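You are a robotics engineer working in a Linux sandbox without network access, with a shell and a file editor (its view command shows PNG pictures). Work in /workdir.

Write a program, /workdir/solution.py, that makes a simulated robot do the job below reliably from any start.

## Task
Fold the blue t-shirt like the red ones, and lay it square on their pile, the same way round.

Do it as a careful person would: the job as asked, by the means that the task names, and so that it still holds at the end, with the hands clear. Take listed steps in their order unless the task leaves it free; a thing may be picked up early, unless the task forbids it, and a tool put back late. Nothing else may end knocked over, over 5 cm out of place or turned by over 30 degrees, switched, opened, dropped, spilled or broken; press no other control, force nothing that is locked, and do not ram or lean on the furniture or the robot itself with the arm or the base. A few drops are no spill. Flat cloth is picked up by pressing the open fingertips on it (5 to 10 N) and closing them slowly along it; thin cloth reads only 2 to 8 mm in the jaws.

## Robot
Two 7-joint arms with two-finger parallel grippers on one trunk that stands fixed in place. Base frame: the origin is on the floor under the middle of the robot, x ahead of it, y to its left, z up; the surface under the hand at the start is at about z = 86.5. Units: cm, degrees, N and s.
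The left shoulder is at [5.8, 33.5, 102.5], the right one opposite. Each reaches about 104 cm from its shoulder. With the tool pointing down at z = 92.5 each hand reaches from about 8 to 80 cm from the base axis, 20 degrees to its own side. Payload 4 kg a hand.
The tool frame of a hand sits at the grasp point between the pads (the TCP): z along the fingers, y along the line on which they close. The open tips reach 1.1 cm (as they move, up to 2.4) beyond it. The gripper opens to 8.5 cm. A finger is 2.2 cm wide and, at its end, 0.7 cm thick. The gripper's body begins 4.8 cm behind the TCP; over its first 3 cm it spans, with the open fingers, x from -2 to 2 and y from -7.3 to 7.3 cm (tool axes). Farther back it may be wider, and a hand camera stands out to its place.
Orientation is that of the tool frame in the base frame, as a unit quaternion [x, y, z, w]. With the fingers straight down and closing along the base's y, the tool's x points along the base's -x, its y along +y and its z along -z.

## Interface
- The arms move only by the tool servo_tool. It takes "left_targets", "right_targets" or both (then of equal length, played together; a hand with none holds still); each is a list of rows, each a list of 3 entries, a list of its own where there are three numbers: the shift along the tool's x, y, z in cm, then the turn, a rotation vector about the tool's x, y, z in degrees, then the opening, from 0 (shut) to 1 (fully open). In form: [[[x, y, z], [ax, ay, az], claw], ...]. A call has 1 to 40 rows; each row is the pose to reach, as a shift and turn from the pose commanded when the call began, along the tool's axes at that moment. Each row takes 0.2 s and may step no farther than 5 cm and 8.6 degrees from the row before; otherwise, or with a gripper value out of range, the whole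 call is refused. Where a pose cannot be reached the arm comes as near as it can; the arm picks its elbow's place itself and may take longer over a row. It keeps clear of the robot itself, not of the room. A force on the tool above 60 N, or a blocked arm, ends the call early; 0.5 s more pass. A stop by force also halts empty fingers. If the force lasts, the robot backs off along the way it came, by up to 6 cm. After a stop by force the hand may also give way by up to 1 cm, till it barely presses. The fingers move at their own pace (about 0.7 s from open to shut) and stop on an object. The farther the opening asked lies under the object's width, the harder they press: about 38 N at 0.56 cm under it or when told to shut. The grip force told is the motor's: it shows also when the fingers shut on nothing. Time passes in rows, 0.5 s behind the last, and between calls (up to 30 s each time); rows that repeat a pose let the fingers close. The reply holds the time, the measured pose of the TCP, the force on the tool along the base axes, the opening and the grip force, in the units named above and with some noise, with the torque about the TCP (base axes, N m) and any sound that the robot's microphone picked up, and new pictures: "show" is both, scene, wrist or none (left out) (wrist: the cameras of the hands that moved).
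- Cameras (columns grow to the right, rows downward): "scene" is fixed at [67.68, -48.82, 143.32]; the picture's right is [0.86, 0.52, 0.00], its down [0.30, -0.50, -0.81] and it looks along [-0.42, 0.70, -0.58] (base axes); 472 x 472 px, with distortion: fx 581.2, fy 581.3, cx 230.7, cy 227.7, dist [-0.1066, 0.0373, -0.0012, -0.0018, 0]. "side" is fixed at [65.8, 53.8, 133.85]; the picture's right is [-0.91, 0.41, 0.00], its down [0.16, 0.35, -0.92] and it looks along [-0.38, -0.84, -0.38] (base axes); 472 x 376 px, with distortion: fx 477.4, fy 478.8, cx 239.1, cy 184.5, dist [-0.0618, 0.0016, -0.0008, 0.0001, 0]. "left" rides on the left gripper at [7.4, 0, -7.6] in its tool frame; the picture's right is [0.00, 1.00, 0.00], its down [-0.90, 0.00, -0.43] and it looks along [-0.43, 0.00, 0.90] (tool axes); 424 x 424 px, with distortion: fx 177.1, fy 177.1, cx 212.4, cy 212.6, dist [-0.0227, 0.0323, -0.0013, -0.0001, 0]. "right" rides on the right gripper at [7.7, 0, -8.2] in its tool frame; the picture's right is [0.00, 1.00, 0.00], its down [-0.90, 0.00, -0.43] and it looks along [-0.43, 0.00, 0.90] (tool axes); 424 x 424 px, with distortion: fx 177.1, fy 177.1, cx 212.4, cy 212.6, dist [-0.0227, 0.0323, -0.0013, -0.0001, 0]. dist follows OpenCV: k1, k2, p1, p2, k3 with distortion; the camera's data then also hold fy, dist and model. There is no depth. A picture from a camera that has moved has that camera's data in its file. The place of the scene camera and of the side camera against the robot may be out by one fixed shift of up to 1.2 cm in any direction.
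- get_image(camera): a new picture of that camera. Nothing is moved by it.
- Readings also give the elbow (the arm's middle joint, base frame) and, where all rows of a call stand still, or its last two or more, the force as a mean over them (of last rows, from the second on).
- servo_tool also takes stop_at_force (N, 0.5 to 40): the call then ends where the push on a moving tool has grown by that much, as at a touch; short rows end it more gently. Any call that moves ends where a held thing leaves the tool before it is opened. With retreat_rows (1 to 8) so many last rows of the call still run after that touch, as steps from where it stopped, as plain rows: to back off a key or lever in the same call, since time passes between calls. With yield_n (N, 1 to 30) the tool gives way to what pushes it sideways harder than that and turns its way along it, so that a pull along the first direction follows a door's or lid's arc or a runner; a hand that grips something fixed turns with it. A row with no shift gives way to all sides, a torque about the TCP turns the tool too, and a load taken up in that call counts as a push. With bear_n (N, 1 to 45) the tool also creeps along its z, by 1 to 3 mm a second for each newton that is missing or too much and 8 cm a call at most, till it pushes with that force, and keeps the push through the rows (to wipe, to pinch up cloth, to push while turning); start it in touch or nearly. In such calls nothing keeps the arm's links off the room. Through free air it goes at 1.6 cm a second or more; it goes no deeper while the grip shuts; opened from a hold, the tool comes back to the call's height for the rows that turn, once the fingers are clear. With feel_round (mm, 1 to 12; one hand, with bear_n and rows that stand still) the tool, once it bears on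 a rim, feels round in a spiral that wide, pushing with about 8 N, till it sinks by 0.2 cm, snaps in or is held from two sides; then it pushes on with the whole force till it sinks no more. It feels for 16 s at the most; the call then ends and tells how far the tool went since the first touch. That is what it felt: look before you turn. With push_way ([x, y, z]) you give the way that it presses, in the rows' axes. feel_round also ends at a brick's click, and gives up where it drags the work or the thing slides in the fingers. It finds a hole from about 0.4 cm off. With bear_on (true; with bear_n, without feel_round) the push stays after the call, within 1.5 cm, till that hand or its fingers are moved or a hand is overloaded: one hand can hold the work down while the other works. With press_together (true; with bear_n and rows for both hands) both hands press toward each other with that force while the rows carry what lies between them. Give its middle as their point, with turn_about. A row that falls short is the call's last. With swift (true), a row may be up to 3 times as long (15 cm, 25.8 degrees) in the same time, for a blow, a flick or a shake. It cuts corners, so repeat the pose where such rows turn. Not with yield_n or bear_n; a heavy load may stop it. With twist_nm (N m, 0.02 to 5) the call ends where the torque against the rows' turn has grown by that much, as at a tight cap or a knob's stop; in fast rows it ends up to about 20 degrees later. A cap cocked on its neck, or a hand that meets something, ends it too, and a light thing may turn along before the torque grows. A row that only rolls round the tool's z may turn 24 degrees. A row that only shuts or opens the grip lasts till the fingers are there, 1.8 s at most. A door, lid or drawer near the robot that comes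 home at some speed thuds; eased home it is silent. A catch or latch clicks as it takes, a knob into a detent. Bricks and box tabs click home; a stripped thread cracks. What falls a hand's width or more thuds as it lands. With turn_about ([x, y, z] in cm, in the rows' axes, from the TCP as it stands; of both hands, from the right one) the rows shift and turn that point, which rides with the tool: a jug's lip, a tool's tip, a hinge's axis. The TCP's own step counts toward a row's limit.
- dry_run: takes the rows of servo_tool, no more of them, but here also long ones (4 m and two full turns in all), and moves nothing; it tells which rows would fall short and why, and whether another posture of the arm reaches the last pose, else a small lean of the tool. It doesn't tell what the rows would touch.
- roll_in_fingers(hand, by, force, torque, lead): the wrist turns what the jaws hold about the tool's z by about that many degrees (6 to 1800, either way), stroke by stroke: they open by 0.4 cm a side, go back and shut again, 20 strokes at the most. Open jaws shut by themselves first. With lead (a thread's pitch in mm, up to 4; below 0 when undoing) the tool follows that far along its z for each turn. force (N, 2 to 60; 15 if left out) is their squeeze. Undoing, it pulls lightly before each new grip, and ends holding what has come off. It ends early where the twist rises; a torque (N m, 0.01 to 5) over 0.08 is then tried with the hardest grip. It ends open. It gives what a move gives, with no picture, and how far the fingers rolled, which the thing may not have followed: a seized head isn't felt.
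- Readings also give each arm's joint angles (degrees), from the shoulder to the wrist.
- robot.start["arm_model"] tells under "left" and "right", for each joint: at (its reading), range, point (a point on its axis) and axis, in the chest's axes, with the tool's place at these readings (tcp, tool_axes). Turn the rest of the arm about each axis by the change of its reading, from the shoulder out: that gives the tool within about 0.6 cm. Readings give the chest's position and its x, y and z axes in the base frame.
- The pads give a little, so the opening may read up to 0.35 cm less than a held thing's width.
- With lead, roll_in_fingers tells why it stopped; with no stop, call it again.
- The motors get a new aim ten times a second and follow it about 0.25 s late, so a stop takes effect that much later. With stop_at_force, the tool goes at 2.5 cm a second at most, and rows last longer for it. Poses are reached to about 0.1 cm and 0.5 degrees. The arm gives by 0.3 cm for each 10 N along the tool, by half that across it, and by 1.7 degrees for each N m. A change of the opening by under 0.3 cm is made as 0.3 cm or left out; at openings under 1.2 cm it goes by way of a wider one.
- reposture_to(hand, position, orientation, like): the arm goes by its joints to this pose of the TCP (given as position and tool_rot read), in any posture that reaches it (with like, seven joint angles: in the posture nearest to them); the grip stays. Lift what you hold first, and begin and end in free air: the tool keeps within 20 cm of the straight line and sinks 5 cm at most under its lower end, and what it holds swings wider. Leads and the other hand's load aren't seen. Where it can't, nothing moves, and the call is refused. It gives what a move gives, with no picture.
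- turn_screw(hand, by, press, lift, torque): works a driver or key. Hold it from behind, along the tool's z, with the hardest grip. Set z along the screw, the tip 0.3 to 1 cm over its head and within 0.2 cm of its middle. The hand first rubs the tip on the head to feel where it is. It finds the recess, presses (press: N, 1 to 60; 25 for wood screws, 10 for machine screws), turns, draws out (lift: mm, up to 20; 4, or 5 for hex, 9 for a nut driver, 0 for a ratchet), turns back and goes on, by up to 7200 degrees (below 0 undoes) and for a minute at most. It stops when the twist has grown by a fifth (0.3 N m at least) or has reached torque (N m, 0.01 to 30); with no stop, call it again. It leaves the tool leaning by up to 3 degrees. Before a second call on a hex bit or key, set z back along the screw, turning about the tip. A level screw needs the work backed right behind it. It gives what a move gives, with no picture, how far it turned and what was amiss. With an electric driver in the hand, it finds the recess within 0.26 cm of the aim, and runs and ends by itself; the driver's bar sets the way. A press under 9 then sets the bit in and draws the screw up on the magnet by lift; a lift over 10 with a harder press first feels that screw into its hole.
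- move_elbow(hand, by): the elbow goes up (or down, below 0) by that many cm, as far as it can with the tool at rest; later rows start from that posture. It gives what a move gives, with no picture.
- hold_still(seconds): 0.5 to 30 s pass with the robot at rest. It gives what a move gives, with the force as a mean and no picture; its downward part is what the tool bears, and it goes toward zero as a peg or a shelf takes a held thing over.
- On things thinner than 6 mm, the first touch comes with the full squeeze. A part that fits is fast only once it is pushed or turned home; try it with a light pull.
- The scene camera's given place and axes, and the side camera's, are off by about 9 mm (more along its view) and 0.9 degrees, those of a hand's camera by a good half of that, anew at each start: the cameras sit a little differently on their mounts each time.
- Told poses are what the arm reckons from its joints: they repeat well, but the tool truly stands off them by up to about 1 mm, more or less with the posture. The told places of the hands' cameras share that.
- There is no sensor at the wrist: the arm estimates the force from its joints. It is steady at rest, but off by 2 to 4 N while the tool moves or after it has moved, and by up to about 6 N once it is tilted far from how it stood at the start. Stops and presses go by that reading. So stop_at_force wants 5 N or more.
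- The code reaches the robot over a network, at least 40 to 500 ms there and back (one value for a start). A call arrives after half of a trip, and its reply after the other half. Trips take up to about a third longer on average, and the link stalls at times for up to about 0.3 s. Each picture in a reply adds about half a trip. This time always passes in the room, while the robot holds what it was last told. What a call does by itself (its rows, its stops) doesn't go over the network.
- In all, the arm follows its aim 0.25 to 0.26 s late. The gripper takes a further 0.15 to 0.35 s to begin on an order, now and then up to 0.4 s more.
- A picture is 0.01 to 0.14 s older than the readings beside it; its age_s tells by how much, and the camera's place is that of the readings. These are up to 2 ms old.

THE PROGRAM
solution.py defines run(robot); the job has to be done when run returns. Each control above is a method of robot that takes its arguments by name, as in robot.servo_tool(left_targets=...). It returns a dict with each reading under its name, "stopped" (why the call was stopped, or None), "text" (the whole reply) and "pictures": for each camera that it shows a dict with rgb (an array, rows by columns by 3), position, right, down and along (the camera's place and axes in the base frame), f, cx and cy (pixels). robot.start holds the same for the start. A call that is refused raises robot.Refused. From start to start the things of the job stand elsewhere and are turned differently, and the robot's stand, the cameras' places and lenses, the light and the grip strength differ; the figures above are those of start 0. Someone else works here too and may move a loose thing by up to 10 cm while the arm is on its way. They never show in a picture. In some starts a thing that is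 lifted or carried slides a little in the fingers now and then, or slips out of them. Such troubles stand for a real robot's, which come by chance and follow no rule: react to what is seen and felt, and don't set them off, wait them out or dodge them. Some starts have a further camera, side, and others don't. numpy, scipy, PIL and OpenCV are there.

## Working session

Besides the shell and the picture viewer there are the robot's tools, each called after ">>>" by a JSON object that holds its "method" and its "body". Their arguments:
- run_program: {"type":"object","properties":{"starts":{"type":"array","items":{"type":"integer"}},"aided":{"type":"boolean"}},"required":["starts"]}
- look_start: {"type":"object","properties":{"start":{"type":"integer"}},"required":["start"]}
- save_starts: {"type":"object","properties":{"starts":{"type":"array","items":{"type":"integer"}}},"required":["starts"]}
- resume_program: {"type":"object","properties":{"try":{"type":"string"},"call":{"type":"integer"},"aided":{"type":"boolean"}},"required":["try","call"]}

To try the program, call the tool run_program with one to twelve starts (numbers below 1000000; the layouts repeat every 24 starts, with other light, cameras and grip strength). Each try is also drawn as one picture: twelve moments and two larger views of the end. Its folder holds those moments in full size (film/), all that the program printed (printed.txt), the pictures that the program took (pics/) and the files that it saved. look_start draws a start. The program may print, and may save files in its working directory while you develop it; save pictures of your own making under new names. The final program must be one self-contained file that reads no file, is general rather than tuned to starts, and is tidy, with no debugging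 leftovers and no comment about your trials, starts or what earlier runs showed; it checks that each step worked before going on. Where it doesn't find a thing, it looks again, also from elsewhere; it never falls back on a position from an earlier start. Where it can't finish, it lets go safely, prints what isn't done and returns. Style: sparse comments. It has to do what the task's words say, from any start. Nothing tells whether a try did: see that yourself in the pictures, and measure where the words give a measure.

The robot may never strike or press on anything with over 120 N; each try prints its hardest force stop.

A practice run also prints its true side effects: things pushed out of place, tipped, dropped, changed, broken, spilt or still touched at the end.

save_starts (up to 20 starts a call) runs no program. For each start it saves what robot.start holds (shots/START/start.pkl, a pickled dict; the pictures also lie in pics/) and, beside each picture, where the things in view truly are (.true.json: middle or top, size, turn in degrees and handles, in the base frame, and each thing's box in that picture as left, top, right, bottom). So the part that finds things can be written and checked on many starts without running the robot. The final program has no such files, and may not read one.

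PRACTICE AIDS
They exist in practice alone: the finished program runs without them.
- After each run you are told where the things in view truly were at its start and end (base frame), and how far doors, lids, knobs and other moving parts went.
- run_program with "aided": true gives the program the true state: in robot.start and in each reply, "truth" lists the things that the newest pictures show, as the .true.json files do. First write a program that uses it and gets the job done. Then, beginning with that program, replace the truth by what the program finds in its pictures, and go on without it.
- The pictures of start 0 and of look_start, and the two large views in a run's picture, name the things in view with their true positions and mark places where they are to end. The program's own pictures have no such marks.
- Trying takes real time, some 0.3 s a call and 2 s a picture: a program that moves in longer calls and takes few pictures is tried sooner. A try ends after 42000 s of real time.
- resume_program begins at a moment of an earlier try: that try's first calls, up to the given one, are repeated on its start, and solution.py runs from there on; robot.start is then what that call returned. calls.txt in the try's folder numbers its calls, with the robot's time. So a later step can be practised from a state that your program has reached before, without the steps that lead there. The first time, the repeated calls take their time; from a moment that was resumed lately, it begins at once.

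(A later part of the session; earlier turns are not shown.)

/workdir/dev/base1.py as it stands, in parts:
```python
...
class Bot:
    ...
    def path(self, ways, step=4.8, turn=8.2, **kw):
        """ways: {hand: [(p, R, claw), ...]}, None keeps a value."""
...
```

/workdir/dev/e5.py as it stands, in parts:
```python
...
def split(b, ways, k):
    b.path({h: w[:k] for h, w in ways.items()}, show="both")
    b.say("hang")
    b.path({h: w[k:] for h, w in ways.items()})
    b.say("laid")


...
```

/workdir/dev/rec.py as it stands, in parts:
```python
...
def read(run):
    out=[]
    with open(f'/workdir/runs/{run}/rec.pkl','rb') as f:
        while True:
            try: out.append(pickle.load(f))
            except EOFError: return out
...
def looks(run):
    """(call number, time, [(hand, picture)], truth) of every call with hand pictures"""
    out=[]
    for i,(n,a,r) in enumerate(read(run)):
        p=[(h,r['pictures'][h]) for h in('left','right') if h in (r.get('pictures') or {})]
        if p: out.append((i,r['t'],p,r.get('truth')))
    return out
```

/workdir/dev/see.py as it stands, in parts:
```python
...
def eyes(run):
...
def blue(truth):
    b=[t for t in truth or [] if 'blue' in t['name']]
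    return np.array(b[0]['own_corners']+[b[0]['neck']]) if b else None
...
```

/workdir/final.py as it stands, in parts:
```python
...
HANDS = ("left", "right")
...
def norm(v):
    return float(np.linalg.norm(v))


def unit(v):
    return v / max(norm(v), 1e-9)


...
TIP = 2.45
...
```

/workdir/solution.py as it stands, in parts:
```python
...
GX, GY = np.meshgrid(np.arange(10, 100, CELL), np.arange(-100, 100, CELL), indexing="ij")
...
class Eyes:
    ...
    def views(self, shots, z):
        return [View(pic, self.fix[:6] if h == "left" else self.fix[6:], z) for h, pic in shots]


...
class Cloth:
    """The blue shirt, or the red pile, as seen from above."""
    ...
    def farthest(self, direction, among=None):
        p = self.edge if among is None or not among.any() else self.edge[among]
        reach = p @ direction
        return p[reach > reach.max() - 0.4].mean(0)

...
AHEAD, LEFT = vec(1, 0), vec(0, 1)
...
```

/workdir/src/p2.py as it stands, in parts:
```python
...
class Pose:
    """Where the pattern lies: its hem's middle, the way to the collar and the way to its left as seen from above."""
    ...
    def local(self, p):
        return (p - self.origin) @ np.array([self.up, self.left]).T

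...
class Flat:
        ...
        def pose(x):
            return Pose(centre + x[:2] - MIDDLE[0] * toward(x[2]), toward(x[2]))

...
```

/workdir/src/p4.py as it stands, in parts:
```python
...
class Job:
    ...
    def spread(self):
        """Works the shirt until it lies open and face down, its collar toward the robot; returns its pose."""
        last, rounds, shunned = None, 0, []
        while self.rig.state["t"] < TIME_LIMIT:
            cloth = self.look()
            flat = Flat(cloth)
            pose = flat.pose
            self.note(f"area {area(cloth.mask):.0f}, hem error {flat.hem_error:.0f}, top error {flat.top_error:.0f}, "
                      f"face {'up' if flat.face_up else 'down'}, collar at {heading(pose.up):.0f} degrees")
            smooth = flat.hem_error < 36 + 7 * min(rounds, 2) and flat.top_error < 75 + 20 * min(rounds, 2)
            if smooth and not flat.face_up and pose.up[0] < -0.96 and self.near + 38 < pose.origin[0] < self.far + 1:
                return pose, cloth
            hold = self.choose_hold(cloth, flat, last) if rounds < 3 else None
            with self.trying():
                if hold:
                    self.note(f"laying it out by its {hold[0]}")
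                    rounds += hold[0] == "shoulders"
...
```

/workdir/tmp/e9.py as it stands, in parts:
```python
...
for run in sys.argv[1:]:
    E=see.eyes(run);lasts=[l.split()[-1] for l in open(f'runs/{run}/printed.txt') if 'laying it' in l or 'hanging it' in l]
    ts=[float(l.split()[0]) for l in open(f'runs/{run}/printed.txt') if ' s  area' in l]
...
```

View /workdir/runs/018_start12/film.png

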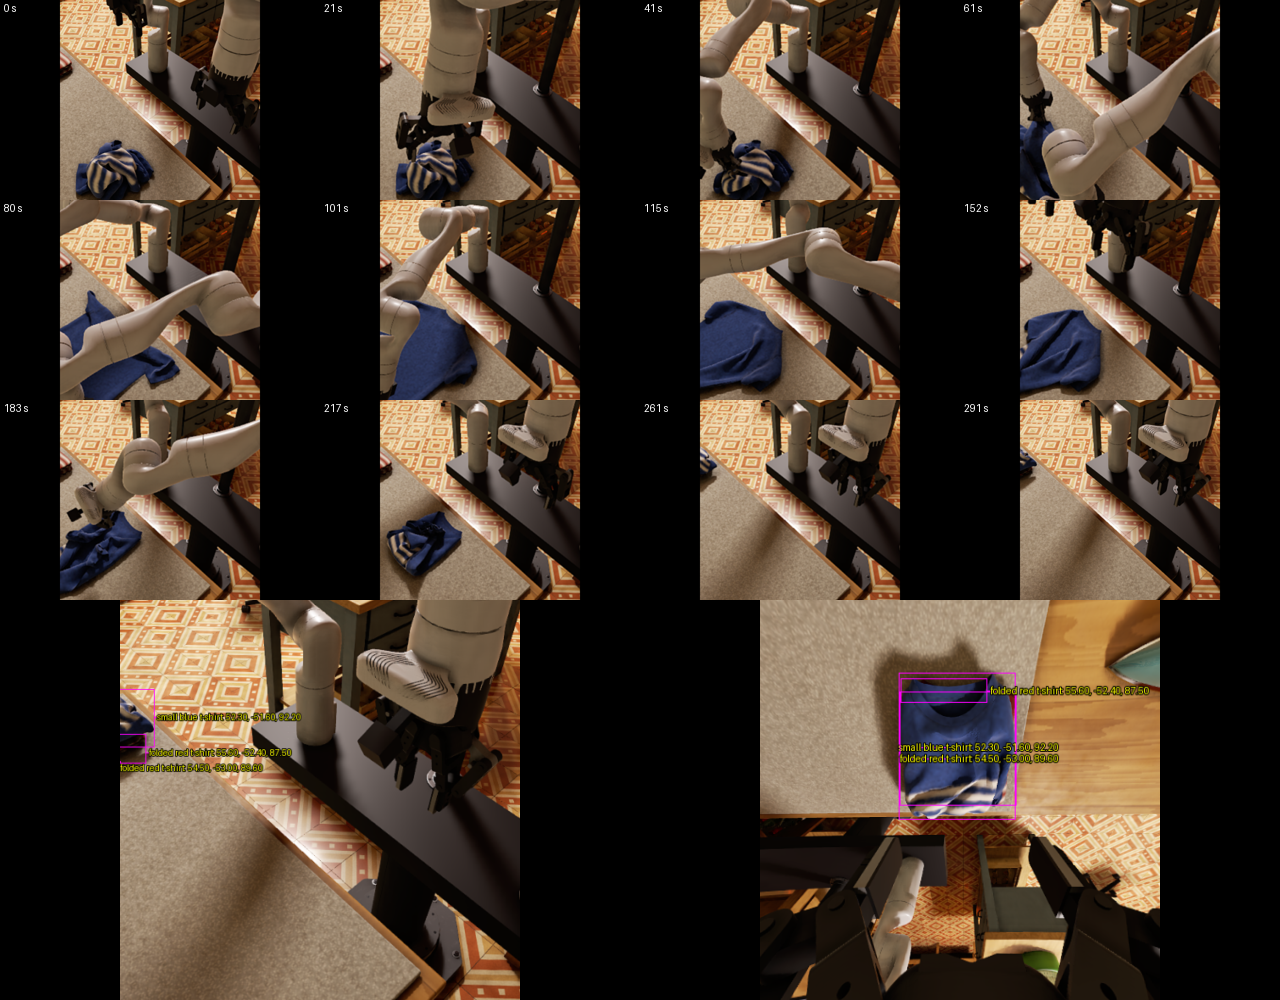

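```bash
cd /workdir; cat dev/rec.py; which gcc cc g++ clang; nproc; cat > tmp/e10.py <<'E'
import sys;sys.path[:0]=['/workdir/dev']
from see import *
for run in sys.argv[1:]:
    R=rec.read(run);print('==',run);pose=None
    for i,(n,a,r) in enumerate(R):
        K=blue(r.get('truth')) if r.get('pictures') else None
        if K is not None and len(r['pictures'])==2:
            if pose is None:
                o=(K[0,:2]+K[1,:2])/2
                if norm(K[0]-K[1])>28 and norm(K[4,:2]-o)>39.5 and (K[4,0]-o[0])<-38: pose=Pose(o,unit(K[4,:2]-o))
            if pose: print(i,'t%.0f'%r['t'],' '.join('%s(%.1f,%.1f,%.1f)'%(m,*pose.local(k[:2]),k[2]-86.5) for m,k in zip(['H0','H1','S2','S3','N'],K)))
        if pose:
          for h in HANDS:
            tg=a.get(h+'_targets')
            tip=lambda r:np.array(r[h+'_position'])+TIP*Rotation.from_quat(r[h+'_tool_rot']).as_matrix()[:,2]
            if tg and len(tg)==12 and tg[0][2]>0 and tg[-1][2]==0:
                j=i+1
                while j+1<len(R) and (R[j+1][1].get(h+'_targets') or [[0,0,0]])[-1][2]==0: j+=1
                print('     pinch',h,pose.local(tip(r)[:2]).round(1),'o',r[h+'_opening'],'->',pose.local(tip(R[j][2])[:2]).round(1),round(tip(R[j][2])[2]-86.5,1))
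E
python3 tmp/e10.py 015_start25 015_start26 015_start30 015_start72 018_start3 018_start7 018_start5 018_start12
```

```text
import pickle,sys,numpy as np
sys.path[:0]=['/workdir','/workdir/dev']
def read(run):
    out=[]
    with open(f'/workdir/runs/{run}/rec.pkl','rb') as f:
        while True:
            try: out.append(pickle.load(f))
            except EOFError: return out
class End(BaseException): pass
class Replay:
    """gives back the recorded replies, whatever is asked"""
    class Refused(Exception): pass
    def __init__(s,run,upto=10**9): s.rec=read(run)[:upto+1]; s.start=s.rec[0][2]; s.i=0
    def __getattr__(s,name):
        def call(**a):
            s.i+=1
            if s.i>=len(s.rec) or s.rec[s.i][0]!=name: raise End(f'{s.i} {name}')
            return s.rec[s.i][2]
        return call
def looks(run):
    """(call number, time, [(hand, picture)], truth) of every call with hand pictures"""
    out=[]
    for i,(n,a,r) in enumerate(read(run)):
        p=[(h,r['pictures'][h]) for h in('left','right') if h in (r.get('pictures') or {})]
        if p: out.append((i,r['t'],p,r.get('truth')))
    return out
2
== 015_start25
29 t130 H0(-0.1,-14.6,1.4) H1(0.1,14.6,0.9) S2(32.4,14.5,0.1) S3(29.9,-19.0,0.1) N(42.1,-0.0,0.2)
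     pinch left [  1.6 -14.2] o 0.28 -> [ 1.9 -3.1] 1.4
     pinch left [ 1.8 13.5] o 0.21 -> [1.6 3.5] 1.7
38 t157 H0(-0.1,-1.8,2.5) H1(-0.1,2.2,1.4) S2(31.1,13.3,0.1) S3(27.2,-18.1,0.1) N(41.1,-0.8,0.2)
     pinch left [ 28.2 -18.3] o 0.39 -> [28.7 -1.4] 1.5
     pinch left [31.6 15.3] o 0.44 -> [31.5  1.8] 1.5
47 t183 H0(0.8,-0.3,0.7) H1(0.3,1.9,1.4) S2(31.4,4.2,1.7) S3(27.8,-2.5,2.0) N(41.0,-1.3,0.2)
     pinch left [ 0.7 -7.2] o 0.32 -> [29.8 -7.9] 3.0
     pinch right [1.1 7.3] o 0.32 -> [30.1  6.7] 3.0
53 t203 H0(29.3,-2.4,4.1) H1(30.6,2.2,5.5) S2(31.5,3.7,1.3) S3(28.0,-2.4,1.7) N(41.0,-1.3,0.2)
54 t206 H0(29.3,-2.4,4.1) H1(30.6,2.2,5.5) S2(31.5,3.7,1.3) S3(28.0,-2.4,1.7) N(41.0,-1.3,0.2)
55 t208 H0(29.3,-2.4,4.1) H1(30.6,2.2,5.5) S2(31.5,3.7,1.3) S3(28.0,-2.4,1.7) N(41.0,-1.3,0.2)
     pinch left [21. -7.] o 0.76 -> [39.1 29.2] 5.8
     pinch right [21.3  6.7] o 0.69 -> [39.8 43.1] 5.8
61 t236 H0(26.3,33.0,4.5) H1(25.5,46.0,5.4) S2(28.5,41.8,5.9) S3(29.8,34.8,5.4) N(19.9,36.7,3.1)
62 t238 H0(26.3,33.0,4.5) H1(25.5,46.0,5.4) S2(28.5,41.8,5.9) S3(29.8,34.8,5.4) N(19.9,36.7,3.1)
== 015_start26
== 015_start30
== 015_start72
28 t120 H0(-0.3,-14.7,0.8) H1(0.3,14.7,0.3) S2(32.6,23.5,0.9) S3(29.9,-20.5,0.1) N(41.6,0.0,0.2)
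     pinch right [  1.9 -14.4] o 0.25 -> [ 2.2 -2.5] 1.7
     pinch right [ 2.  14.1] o 0.22 -> [2.1 3. ] 1.5
39 t153 H0(-0.1,-0.3,2.4) H1(-0.3,2.9,1.3) S2(28.7,21.6,1.1) S3(26.1,-20.0,0.1) N(40.6,-0.6,0.2)
     pinch right [ 28.5 -18.5] o 0.4 -> [29.  -0.4] 1.6
     pinch right [28.  20.3] o 0.32 -> [27.9 -2.3] 1.5
48 t181 H0(1.8,0.5,0.6) H1(0.2,2.5,1.0) S2(28.5,-3.9,2.1) S3(26.0,1.6,1.5) N(40.3,-1.1,0.2)
     pinch left [ 1.1 -6.8] o 0.32 -> [29.  -7.5] 2.9
     pinch right [1.2 7.5] o 0.36 -> [29.3  7.1] 2.9
53 t198 H0(31.4,-0.5,4.4) H1(28.8,2.8,3.7) S2(28.5,-4.0,1.2) S3(26.4,1.7,1.3) N(40.4,-1.2,0.2)
54 t202 H0(31.4,-0.5,4.4) H1(28.8,2.8,3.7) S2(28.5,-4.0,1.2) S3(26.4,1.7,1.3) N(40.4,-1.2,0.2)
55 t204 H0(31.4,-0.5,4.4) H1(28.8,2.8,3.7) S2(28.5,-4.0,1.2) S3(26.4,1.7,1.3) N(40.4,-1.2,0.2)
     pinch left [20.2 -5.9] o 0.72 -> [34.6 41.9] 5.3
     pinch right [21.5  7.9] o 0.72 -> [35.6 55.7] 5.4
62 t237 H0(22.1,40.5,5.1) H1(24.4,60.0,5.1) S2(25.3,46.9,5.0) S3(27.2,51.8,5.3) N(17.0,49.2,4.4)
63 t238 H0(22.1,40.5,5.1) H1(24.4,60.0,5.1) S2(25.3,46.9,5.0) S3(27.2,51.8,5.3) N(17.0,49.2,4.4)
66 t250 H0(20.0,40.8,5.1) H1(22.7,60.3,5.1) S2(23.5,47.0,5.0) S3(25.4,52.0,5.4) N(15.0,49.5,4.4)
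67 t252 H0(20.0,40.8,5.1) H1(22.7,60.3,5.1) S2(23.5,47.0,5.0) S3(25.4,52.0,5.4) N(15.0,49.5,4.4)
69 t260 H0(20.0,40.8,5.1) H1(22.7,60.3,5.1) S2(23.5,47.0,5.0) S3(25.4,52.0,5.4) N(15.0,49.5,4.4)
70 t262 H0(20.0,40.8,5.1) H1(22.7,60.3,5.1) S2(23.5,47.0,5.0) S3(25.4,52.0,5.4) N(15.0,49.5,4.4)
72 t270 H0(20.0,40.8,5.2) H1(22.6,60.3,5.0) S2(23.5,47.0,5.0) S3(25.3,52.0,5.4) N(15.0,49.5,4.4)
73 t272 H0(20.0,40.8,5.2) H1(22.6,60.3,5.0) S2(23.5,47.0,5.0) S3(25.3,52.0,5.4) N(15.0,49.5,4.4)
== 018_start3
== 018_start7
28 t104 H0(-2.7,-14.5,0.7) H1(2.7,14.5,0.1) S2(31.0,14.8,0.1) S3(28.5,-20.2,0.1) N(39.7,-0.0,0.2)
     pinch right [ -0.3 -13.5] o 0.44 -> [0.8 4.9] 1.4
     pinch right [ 3.9 15.1] o 0.31 -> [ 2.8 -1.2] 1.8
37 t134 H0(-2.9,3.6,1.8) H1(0.3,1.4,4.8) S2(26.6,10.2,0.1) S3(20.0,-15.2,0.1) N(37.6,-0.2,0.3)
     pinch right [ 22.4 -14.5] o 0.44 -> [23.2 -4.6] 1.5
     pinch left [26.9 13.5] o 0.27 -> [26.6  5.8] 1.8
47 t166 H0(-2.7,3.6,1.8) H1(0.4,1.4,4.8) S2(26.6,10.1,1.5) S3(20.6,-3.4,2.9) N(37.5,-0.0,0.2)
     pinch right [-1.6  1.9] o 0.41 -> [26.3  0.1] 2.6
54 t196 H0(25.7,-3.9,3.8) H1(29.5,-1.6,2.1) S2(26.7,10.2,1.5) S3(21.1,-3.4,1.5) N(37.5,-0.0,0.2)
55 t200 H0(25.7,-3.9,3.8) H1(29.5,-1.6,2.1) S2(26.7,10.2,1.5) S3(21.1,-3.4,1.5) N(37.5,-0.0,0.2)
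56 t202 H0(25.7,-3.9,3.8) H1(29.5,-1.6,2.1) S2(26.7,10.2,1.5) S3(21.1,-3.4,1.5) N(37.5,-0.0,0.2)
     pinch left [13.8 -5. ] o 0.17 -> [13.8 -5. ] 1.1
     pinch right [16.5  9.8] o 0.0 -> [16.5  9.8] 0.2
     pinch right [16.5  9.9] o 0.0 -> [16.5  9.8] 0.2
71 t250 H0(25.7,-3.9,3.8) H1(29.5,-1.6,2.1) S2(26.7,10.6,1.2) S3(21.1,-3.4,1.5) N(37.5,-0.0,0.2)
72 t253 H0(25.7,-3.9,3.8) H1(29.5,-1.6,2.1) S2(26.7,10.6,1.2) S3(21.1,-3.4,1.5) N(37.5,-0.0,0.2)
73 t256 H0(25.7,-3.9,3.8) H1(29.5,-1.6,2.1) S2(26.7,10.6,1.2) S3(21.1,-3.4,1.5) N(37.5,-0.0,0.2)
     pinch left [13.8 -4.5] o 0.24 -> [44.4 34.2] 5.4
     pinch right [17.1 10.6] o 0.0 -> [46.7 49.5] 5.3
     pinch right [17.1 10.5] o 0.2 -> [46.7 49.5] 5.3
84 t296 H0(32.5,39.8,6.2) H1(31.9,39.6,4.3) S2(44.3,54.5,-0.6) S3(33.8,35.5,5.6) N(23.8,44.6,2.7)
85 t299 H0(32.5,39.8,6.2) H1(31.9,39.6,4.3) S2(44.3,54.5,-0.6) S3(33.8,35.5,5.6) N(23.8,44.6,2.7)
88 t312 H0(32.6,39.9,6.2) H1(31.9,39.6,4.3) S2(44.3,54.5,-0.7) S3(33.6,35.4,5.5) N(23.8,44.6,2.6)
89 t314 H0(32.6,39.9,6.2) H1(31.9,39.6,4.3) S2(44.3,54.5,-0.7) S3(33.6,35.4,5.5) N(23.8,44.6,2.6)
91 t324 H0(32.6,39.9,6.2) H1(31.9,39.6,4.3) S2(43.8,54.6,-0.7) S3(33.6,35.4,5.5) N(23.8,44.6,2.6)
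92 t326 H0(32.6,39.9,6.2) H1(31.9,39.6,4.3) S2(43.8,54.6,-0.7) S3(33.6,35.4,5.5) N(23.8,44.6,2.6)
94 t337 H0(32.4,40.5,6.2) H1(31.8,40.1,4.3) S2(43.6,54.9,-0.9) S3(33.7,35.9,5.5) N(23.6,44.9,2.6)
95 t339 H0(32.4,40.5,6.2) H1(31.8,40.1,4.3) S2(43.6,54.9,-0.9) S3(33.7,35.9,5.5) N(23.6,44.9,2.6)
97 t349 H0(32.4,40.5,6.2) H1(31.8,40.1,4.3) S2(43.3,54.9,-0.9) S3(33.7,35.9,5.5) N(23.6,44.8,2.6)
98 t351 H0(32.4,40.5,6.2) H1(31.8,40.1,4.3) S2(43.3,54.9,-0.9) S3(33.7,35.9,5.5) N(23.6,44.8,2.6)
== 018_start5
29 t99 H0(0.3,-15.3,0.2) H1(-0.3,15.3,0.1) S2(30.7,15.9,0.1) S3(29.6,-14.8,0.1) N(42.2,0.0,0.3)
     pinch right [  1.7 -13.8] o 0.32 -> [ 1.9 -2. ] 1.5
     pinch left [ 1.5 14.3] o 0.21 -> [1.5 1. ] 1.5
41 t131 H0(0.1,-3.1,1.5) H1(-0.1,0.8,2.2) S2(27.7,13.2,0.1) S3(26.4,-13.2,0.1) N(40.6,-0.8,0.2)
     pinch right [ 31.4 -15.7] o 0.47 -> [31.6 -3.8] 1.6
     pinch left [30.5 15.2] o 0.47 -> [30.7  4.1] 1.6
53 t164 H0(0.7,-1.5,2.4) H1(0.1,1.1,2.2) S2(30.5,7.1,2.4) S3(27.7,-7.4,1.7) N(40.4,-1.2,0.3)
     pinch left [ 0.5 -7.4] o 0.25 -> [29.8 -7.3] 2.8
     pinch right [0.5 7.1] o 0.21 -> [29.7  7.4] 2.9
60 t187 H0(33.9,-0.6,3.3) H1(33.3,1.8,3.9) S2(30.3,6.9,1.7) S3(27.9,-7.5,1.2) N(40.4,-1.2,0.2)
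61 t189 H0(33.9,-0.6,3.3) H1(33.3,1.8,3.9) S2(30.3,6.9,1.7) S3(27.9,-7.5,1.2) N(40.4,-1.2,0.2)
62 t191 H0(33.9,-0.6,3.3) H1(33.3,1.8,3.9) S2(30.3,6.9,1.7) S3(27.9,-7.5,1.2) N(40.4,-1.2,0.2)
     pinch left [20.2 -6.8] o 0.8 -> [38.8 29.6] 5.6
     pinch right [19.9  7.3] o 0.84 -> [39.1 43.8] 5.7
69 t217 H0(27.6,35.2,4.9) H1(28.2,40.1,6.2) S2(30.8,42.8,5.4) S3(31.7,28.5,5.8) N(20.4,36.0,4.3)
70 t220 H0(27.6,35.2,4.9) H1(28.2,40.1,6.2) S2(30.8,42.8,5.4) S3(31.7,28.5,5.8) N(20.4,36.0,4.3)
     pinch right [26.4 37.1] o 0.44 -> [22.5 37.5] 5.3
76 t237 H0(26.8,35.0,4.8) H1(27.3,39.9,4.9) S2(28.2,43.2,5.0) S3(30.3,28.9,5.8) N(18.5,35.9,4.3)
77 t239 H0(26.8,35.0,4.8) H1(27.3,39.9,4.9) S2(28.2,43.2,5.0) S3(30.3,28.9,5.8) N(18.5,35.9,4.3)
     pinch right [23.4 37.6] o 0.4 -> [21.1 37.2] 5.3
84 t258 H0(26.6,35.0,4.8) H1(27.2,39.9,4.9) S2(27.1,43.1,4.7) S3(30.1,28.9,5.7) N(17.8,36.3,4.3)
85 t260 H0(26.6,35.0,4.8) H1(27.2,39.9,4.9) S2(27.1,43.1,4.7) S3(30.1,28.9,5.7) N(17.8,36.3,4.3)
88 t271 H0(26.6,35.0,4.8) H1(27.2,39.9,4.9) S2(27.1,43.1,4.7) S3(30.1,28.9,5.7) N(17.8,36.3,4.3)
89 t273 H0(26.6,35.0,4.8) H1(27.2,39.9,4.9) S2(27.1,43.1,4.7) S3(30.1,28.9,5.7) N(17.8,36.3,4.3)
92 t284 H0(26.6,35.0,4.8) H1(27.2,39.9,4.9) S2(27.1,43.1,4.7) S3(30.2,28.8,5.7) N(17.8,36.3,4.3)
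93 t286 H0(26.6,35.0,4.8) H1(27.2,39.9,4.9) S2(27.1,43.1,4.7) S3(30.2,28.8,5.7) N(17.8,36.3,4.3)
== 018_start12
28 t96 H0(-1.2,-15.0,0.2) H1(1.2,15.0,0.1) S2(27.4,18.6,0.1) S3(30.0,-17.9,0.1) N(40.9,-0.0,0.2)
     pinch right [  0.5 -13.6] o 0.33 -> [0.5 1.5] 1.8
     pinch left [ 1.9 15.4] o 0.2 -> [ 1.8 -2.5] 1.7
41 t132 H0(-2.1,-0.4,1.5) H1(0.8,-1.7,4.0) S2(21.4,13.6,0.4) S3(24.1,-15.6,0.1) N(39.3,-0.4,0.5)
     pinch right [ 26.9 -16. ] o 0.44 -> [27.1 -3.5] 1.5
     pinch left [26.1 13. ] o 0.36 -> [26.1  3.7] 1.8
54 t186 H0(-2.0,-0.4,1.5) H1(0.8,-1.7,4.0) S2(23.2,3.4,5.4) S3(24.1,-4.1,2.4) N(38.9,-0.8,0.2)
     pinch right [-1.   0.8] o 0.81 -> [29.2  0. ] 2.8
60 t211 H0(30.4,-1.7,6.2) H1(34.2,-1.6,3.0) S2(27.9,2.6,1.6) S3(24.6,-4.6,2.2) N(38.9,-0.8,0.2)
61 t215 H0(30.4,-1.7,6.2) H1(34.2,-1.6,3.0) S2(27.9,2.6,1.6) S3(24.6,-4.6,2.2) N(38.9,-0.8,0.2)
62 t217 H0(30.4,-1.7,6.2) H1(34.2,-1.6,3.0) S2(27.9,2.6,1.6) S3(24.6,-4.6,2.2) N(38.9,-0.8,0.2)
     pinch left [19.5 -7.7] o 0.64 -> [37.4 36.8] 5.5
     pinch right [20.2  6.4] o 0.68 -> [37.6 50.8] 5.7
72 t259 H0(23.6,39.1,4.3) H1(23.5,49.0,5.7) S2(31.8,49.9,5.1) S3(33.2,39.4,5.4) N(19.7,43.8,4.3)
73 t261 H0(23.6,39.1,4.3) H1(23.5,49.0,5.7) S2(31.8,49.9,5.1) S3(33.2,39.4,5.4) N(19.7,43.8,4.3)
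     pinch right [30.  50.5] o 0.85 -> [29.9 53.3] 5.0
79 t276 H0(23.8,39.4,4.3) H1(23.5,50.3,5.7) S2(31.6,51.1,5.0) S3(33.1,39.6,5.5) N(19.3,46.2,4.3)
80 t279 H0(23.8,39.4,4.3) H1(23.5,50.3,5.7) S2(31.6,51.1,5.0) S3(33.1,39.6,5.5) N(19.3,46.2,4.3)
82 t290 H0(23.8,39.4,4.3) H1(23.5,50.3,5.7) S2(31.6,51.1,5.0) S3(33.1,39.6,5.5) N(19.3,46.2,4.3)
83 t291 H0(23.8,39.4,4.3) H1(23.5,50.3,5.7) S2(31.6,51.1,5.0) S3(33.1,39.6,5.5) N(19.3,46.2,4.3)which: no gcc in (/usr/local/sbin:/usr/local/bin:/usr/sbin:/usr/bin:/sbin:/bin)
which: no cc in (/usr/local/sbin:/usr/local/bin:/usr/sbin:/usr/bin:/sbin:/bin)
which: no g++ in (/usr/local/sbin:/usr/local/bin:/usr/sbin:/usr/bin:/sbin:/bin)
which: no clang in (/usr/local/sbin:/usr/local/bin:/usr/sbin:/usr/bin:/sbin:/bin)
```

```bash
cd /workdir; for r in 015_start25 015_start72 015_start26 015_start30; do echo $r; tail -n +2 runs/$r/printed.txt | grep -E "from \[|parcel|on the pile"; done; diff tmp/src_015/p4.py src/p4.py | grep -n "fold_in" ; C=4 S=2.2 H=24 python3 dev/see.py tmp/s18.png 015_start25:125:204 015_start72:115:199 2>&1 | tail
```

```text
015_start25
 129.5 s  from [ -0.5 -21. ] to [42.8 19.2]
 156.8 s  from [ -1.  -19.6] to [42.  17.7]
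 183.1 s  from [-1.  -9.3] to [41.8  9.9]
 203.2 s  from [19.6 -9.2] to [41.5 10. ]
 203.2 s  parcel [21.9 17.9] at 3, overhang 0.7
 237.6 s  on the pile: size [23.  19.1] for [22.5 17.8], off by [1.  0.1], turned 0, overhang 0.7, fill 0.90, top 92.7
015_start72
 120.5 s  from [ -0.1 -20.2] to [42.4 24.3]
 152.8 s  from [ -1.2 -19.9] to [41.6 22.1]
 181.2 s  from [-1.  -8.7] to [41.3  9.9]
 198.3 s  from [19.3 -8.9] to [41.1 10.2]
 198.3 s  parcel [21.5 17.6] at 0, overhang 1.0
 238.5 s  on the pile: size [19.4 19.6] for [22.6 18. ], off by [-4.   0.6], turned 13, overhang 1.7, fill 0.80, top 92.8
 252.1 s  on the pile: size [19.8 19.6] for [22.6 18. ], off by [-2.2  0.5], turned 11, overhang 1.7, fill 0.80, top 92.9
 261.9 s  on the pile: size [19.7 19.6] for [22.6 18. ], off by [-2.2  0.5], turned 12, overhang 1.7, fill 0.82, top 92.9
 271.5 s  on the pile: size [20.3 19.2] for [22.6 18. ], off by [-3.   0.1], turned 4, overhang 1.7, fill 0.81, top 93.1
015_start26
Not done: the blue t-shirt is not folded on the pile; the blue t-shirt would not lie open.
015_start30
 102.2 s  from [ -0.1 -19.1] to [42.5 19.7]
 137.7 s  from [ -0.7 -18.9] to [41.6 18.6]
 173.7 s  from [ 6.5 -9.9] to [41.5 10.1]
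Not done: the blue t-shirt is not folded on the pile; time ran out.
79:<                     self.fold_in(pose, corner + vec(1.8, -0.8 * side), half - 0.5)
81:>                     self.fold_in(pose, corner + vec(1.8, -0.8 * side), half - TUNE["inset"])
83:<                 self.fold_in(pose, point, half + 0.2 if abs(point[1]) > half + 4 else half - 1.0)
85:>                 self.fold_in(pose, point, half + 0.5 if abs(point[1]) > half + 4 else half - 1.0)
```

View /workdir/tmp/s18.png

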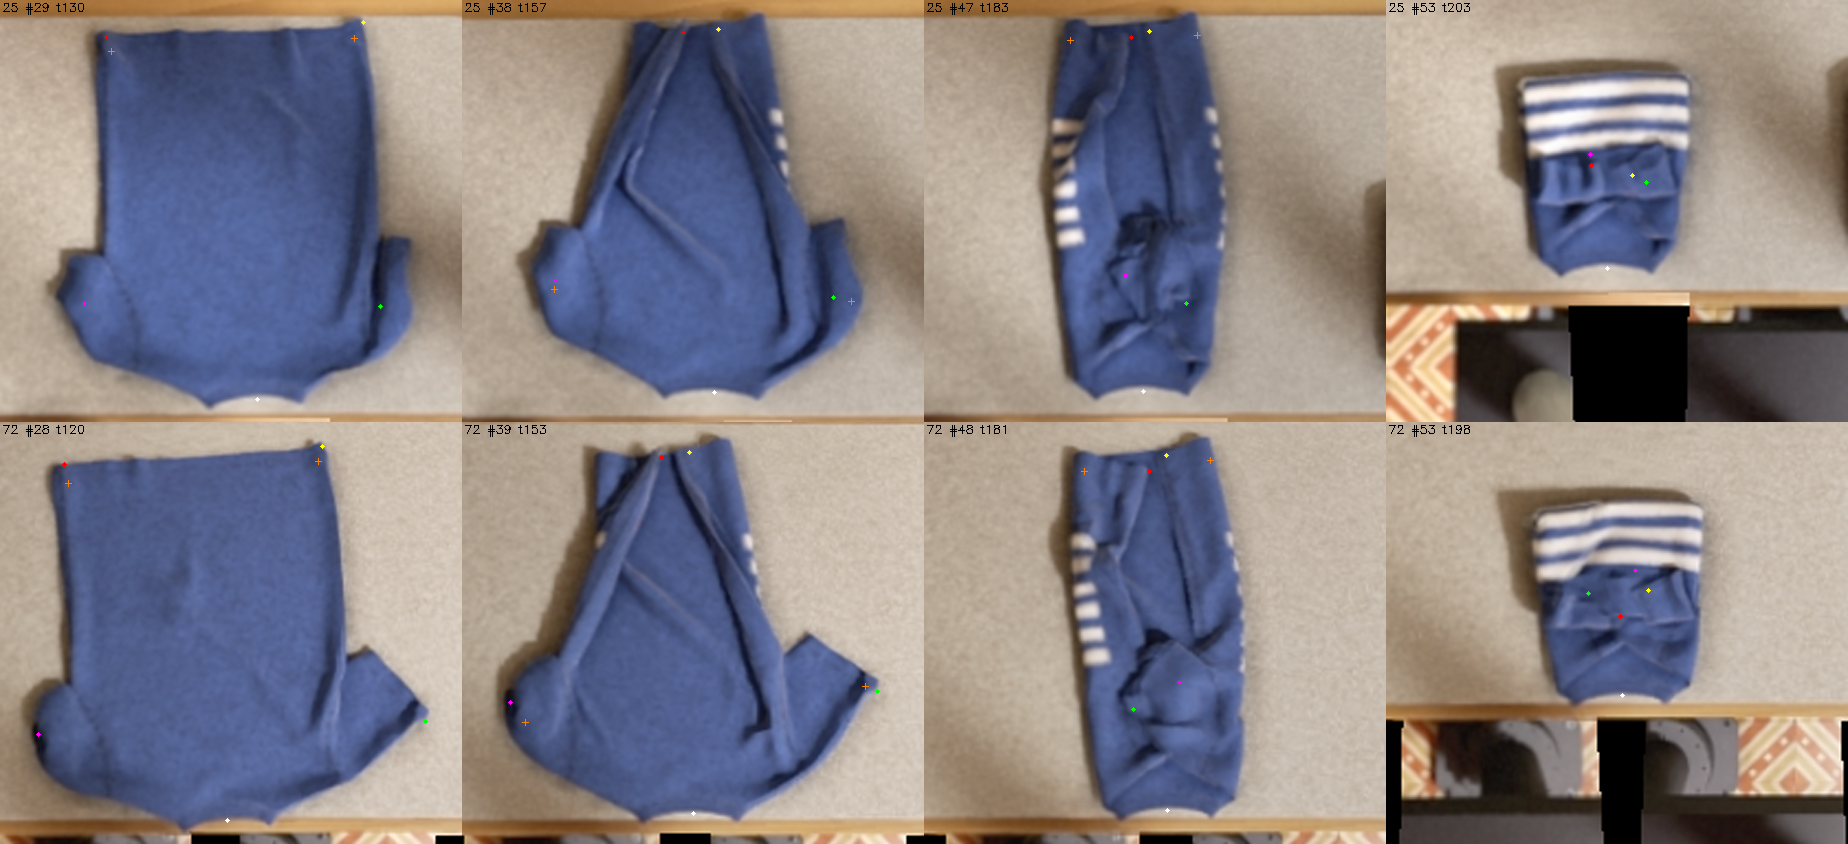

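```bash
cd /workdir; cat tmp/e9.py; cat > tmp/e11.py <<'E'
import sys,os;sys.path[:0]=['/workdir/dev']
from see import *
for run in sys.argv[1:]:
    if not os.path.exists(f'runs/{run}/rec.pkl'): continue
    txt=[l for l in open(f'runs/{run}/printed.txt')]
    out=[]
    for l in txt:
        if 'area' in l: out.append('['+l.split('area ')[1].replace('hem error ','').replace('top error ','').replace('face ','').replace('collar at ','').replace(' degrees','').replace(',','').strip()+']')
        elif 'hanging' in l: out.append('CORNER')
        elif 'laying' in l: out.append(l.split()[-1].upper())
        elif 'from [' in l or 'parcel' in l or 'on the pile' in l or 'mat ' in l or l[0]=='{': pass
        else: out.append('!'+l.strip()[:50])
    print(run,' '.join(out))
E
python3 tmp/e11.py $(ls runs | grep -E "^01[2-5]")
```

```text
"""the decisions of spread() on every recorded two-handed look"""
import sys,glob;sys.path[:0]=['/workdir','/workdir/dev']
from solution import *
import rec,see
ims=[]
for run in sys.argv[1:]:
    E=see.eyes(run);lasts=[l.split()[-1] for l in open(f'runs/{run}/printed.txt') if 'laying it' in l or 'hanging it' in l]
    ts=[float(l.split()[0]) for l in open(f'runs/{run}/printed.txt') if ' s  area' in l]
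    for t0,last in zip(ts,[None]+lasts):
        i,t,p,truth=min(rec.looks(run),key=lambda l:abs(l[1]-t0))
        V=E.views(p,87.0);c=Cloth(V,within=(GX>15)&(GX<92));K=see.blue(truth);f=Flat(c);h=Job.choose_hold(c,f,last)
        marks=[g[0] for g in h[1]] if h else [c.free_corner()]
        ims.append(see.crop(V,c.centre,24,28,0.9,K,f"{run[1:3]}.{run[9:]} {area(c.mask):.0f} {f.hem_error:.0f} {f.top_error:.0f} {'U' if f.face_up else 'D'} {h[0][:3] if h else '-'}",marks))
cv2.imwrite('tmp/a.png',np.vstack(see.sheet(ims,9)))
013_start25 [292 415 689 down 45] CORNER [548 269 576 down 139] ENDS [1048 131 313 down 69] SLEEVES [1027 96 421 up 7] SLEEVES [1038 87 393 up 5] SLEEVES [1074 38 402 up 2] SLEEVES [1071 36 401 up 0] SLEEVES [1074 43 387 up -2] SLEEVES
013_start26 [250 456 685 down 37] CORNER [493 302 604 down 36] ENDS [1055 130 325 down 67] SLEEVES [1008 96 421 up 8] SLEEVES [1008 91 422 up 2] SLEEVES [1061 57 395 up 1] SLEEVES [1069 43 403 up 0] SLEEVES [1065 50 393 up 2] SLEEVES [1068 57 386 up 2] SLEEVES
013_start30 [265 437 692 down -0] CORNER [451 310 646 down 153] ENDS [989 108 325 down 71] SLEEVES [934 167 436 up 5] SLEEVES [1042 80 406 up -0] SLEEVES [1084 59 360 up 2] HEM [1262 45 123 down -173] SHOULDERS [1101 105 281 up 4] SLEEVES
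013_start72 [258 423 692 down 0] CORNER [531 268 610 down 37] ENDS [1238 56 199 up -4] HEM [1193 33 216 down -179] SHOULDERS [1403 45 71 up -0] HEM [1146 43 237 down 180] SHOULDERS [1059 95 326 up 3] HEM [1033 65 314 down 179] HEM [1184 49 219 down -178] SHOULDERS
014_start25 [291 414 690 down 45] CORNER [546 279 559 down 136] ENDS [1102 23 317 down 179] HEM [1384 20 38 down -178] !183.8 s  the folds did not come out
014_start26 [250 455 687 down 56] CORNER [466 287 658 down 158] ENDS [1040 22 347 down 180] HEM [1408 19 30 down 180]
014_start30 [263 442 686 down -1] CORNER [604 194 593 down -147] ENDS [851 124 418 down 117] CORNER [670 213 529 down 138] ENDS [642 230 524 down 135] CORNER [354 319 686 down -18] CORNER
014_start72 [256 427 692 down -0] CORNER [540 259 612 down 36] ENDS [1058 39 347 down 177] HEM [1415 15 29 down -180] !181.8 s  the folds did not come out
015_start25 [292 415 688 down 45] CORNER [490 310 624 down 148] ENDS [1047 56 328 down 178] HEM [1253 41 134 down -174] SHOULDERS [1358 29 51 down -178] !208.4 s  short 0.0
015_start26 [248 455 685 down 37] CORNER [517 274 607 down 39] ENDS [722 227 466 down 119] CORNER [593 228 564 down 129] ENDS [1001 104 315 down 104] SLEEVES [973 65 480 down -175] SLEEVES [1019 88 493 up -178] SLEEVES
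015_start30 [265 441 688 down 27] CORNER [560 257 576 down 139] ENDS [1077 26 338 down 179] HEM [1341 20 62 down -177] !173.7 s  the folds did not come out
015_start72 [259 424 692 down -0] CORNER [526 260 631 down 34] ENDS [1123 42 288 down 176] HEM [1328 41 85 down -173] SHOULDERS [1388 25 51 down -175] !204.1 s  short 9.5
```

```bash
cd /workdir; python3 tmp/e9.py 014_start30 015_start26 013_start30 018_start3 018_start7 018_start5 018_start12; cat > tmp/e12.py <<'E'
import sys,glob;sys.path[:0]=['/workdir','/workdir/dev']
from solution import *
import rec,see
for run in sys.argv[1:]:
    E=see.eyes(run);lasts=[l.split()[-1] for l in open(f'runs/{run}/printed.txt') if 'laying it' in l or 'hanging it' in l]
    ts=[float(l.split()[0]) for l in open(f'runs/{run}/printed.txt') if ' s  area' in l]
    for t0,last in zip(ts,[None]+lasts):
        if last!='corner': continue
        i,t,p,truth=min(rec.looks(run),key=lambda l:abs(l[1]-t0))
        c=Cloth(E.views(p,87.0),within=(GX>15)&(GX<92));K=see.blue(truth);lead=c.farthest(LEFT)
        print(run,i,'len %.1f'%np.ptp(c.edge[:,1]),'K from lead',np.linalg.norm(K[:,:2]-lead,axis=1).round(0),'dx',(K[:,0]-lead[0]).round(0),'z',(K[:,2]-86.5).round(1))
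E
python3 tmp/e12.py $(ls runs | grep -E "^01[3458]")
```

```text
013_start25 14 len 43.5 K from lead [32. 43. 43.  2. 24.] dx [-2.  3. -3. -1.  2.] z [5.4 0.2 0.5 0.6 2.6]
013_start26 13 len 41.8 K from lead [31. 41. 40.  1. 23.] dx [-2.  1. -6. -1.  2.] z [2.7 0.2 0.1 0.6 3.9]
013_start30 14 len 42.5 K from lead [32. 43. 40.  2. 23.] dx [-3.  7. -3. -1. -4.] z [1.6 0.2 1.7 1.4 1.9]
013_start72 13 len 42.2 K from lead [31. 41. 42.  1. 23.] dx [-3.  2. -4. -0. -0.] z [3.5 0.2 0.5 1.1 3.2]
014_start25 14 len 43.0 K from lead [31. 43. 42.  2. 24.] dx [-3.  2. -4. -1.  2.] z [4.1 0.2 0.3 0.8 3.3]
014_start26 13 len 40.2 K from lead [31. 40. 39.  2. 23.] dx [ 1.  3. -4. -1. -0.] z [1.7 0.3 0.6 0.9 2.8]
014_start30 14 len 44.5 K from lead [34. 44. 36.  2. 23.] dx [16. -8. -4. -0. -9.] z [1.  0.7 1.  1.4 0.2]
014_start30 26 len 45.2 K from lead [45. 32.  3. 43. 24.] dx [-2. -8.  2.  4. 11.] z [0.9 1.5 1.1 0.2 0.2]
014_start30 38 len 28.5 K from lead [28.  3. 19. 20.  5.] dx [-3. -1. -0. -8.  4.] z [1.8 1.6 0.1 4.8 1. ]
014_start72 13 len 43.0 K from lead [31. 43. 43.  1. 24.] dx [-2.  1. -5. -0.  1.] z [4.5 0.3 0.5 0.7 3.1]
015_start25 14 len 40.2 K from lead [31. 40. 39.  1. 23.] dx [-5.  1. -4. -1. -1.] z [1.6 0.2 0.9 0.6 3.2]
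015_start26 13 len 40.8 K from lead [31. 40. 38.  2. 23.] dx [-3. -0. -7. -1.  0.] z [3.4 0.2 0.1 1.3 3.9]
015_start26 23 len 44.0 K from lead [44. 30.  3. 39. 24.] dx [-5.  2.  0.  5. 10.] z [1.6 4.2 0.9 0.1 0.2]
015_start30 14 len 42.5 K from lead [31. 42. 42.  2. 23.] dx [ 1.  2. -5. -1.  3.] z [4.4 0.2 0.3 0.9 2.4]
015_start72 13 len 42.2 K from lead [32. 41. 42.  2. 23.] dx [-1.  2. -4. -0.  0.] z [3.2 0.2 0.9 2.  3.3]
018_start12 15 len 44.5 K from lead [32. 44. 41.  2. 23.] dx [ 3.  0. -9. -1.  1.] z [4.  0.9 0.3 1.6 2.5]
018_start3 15 len 41.8 K from lead [32. 41. 40.  1. 24.] dx [-2.  1. -5. -0. -2.] z [4.5 0.2 0.1 0.8 3.7]
018_start5 14 len 44.5 K from lead [31. 43. 44.  2. 24.] dx [-3.  2. -2. -1.  1.] z [4.7 0.2 1.1 0.8 2.3]
018_start7 15 len 41.8 K from lead [31. 41. 41.  1. 23.] dx [-0.  1. -4. -0.  2.] z [4.2 0.2 0.7 1.5 3. ]
```

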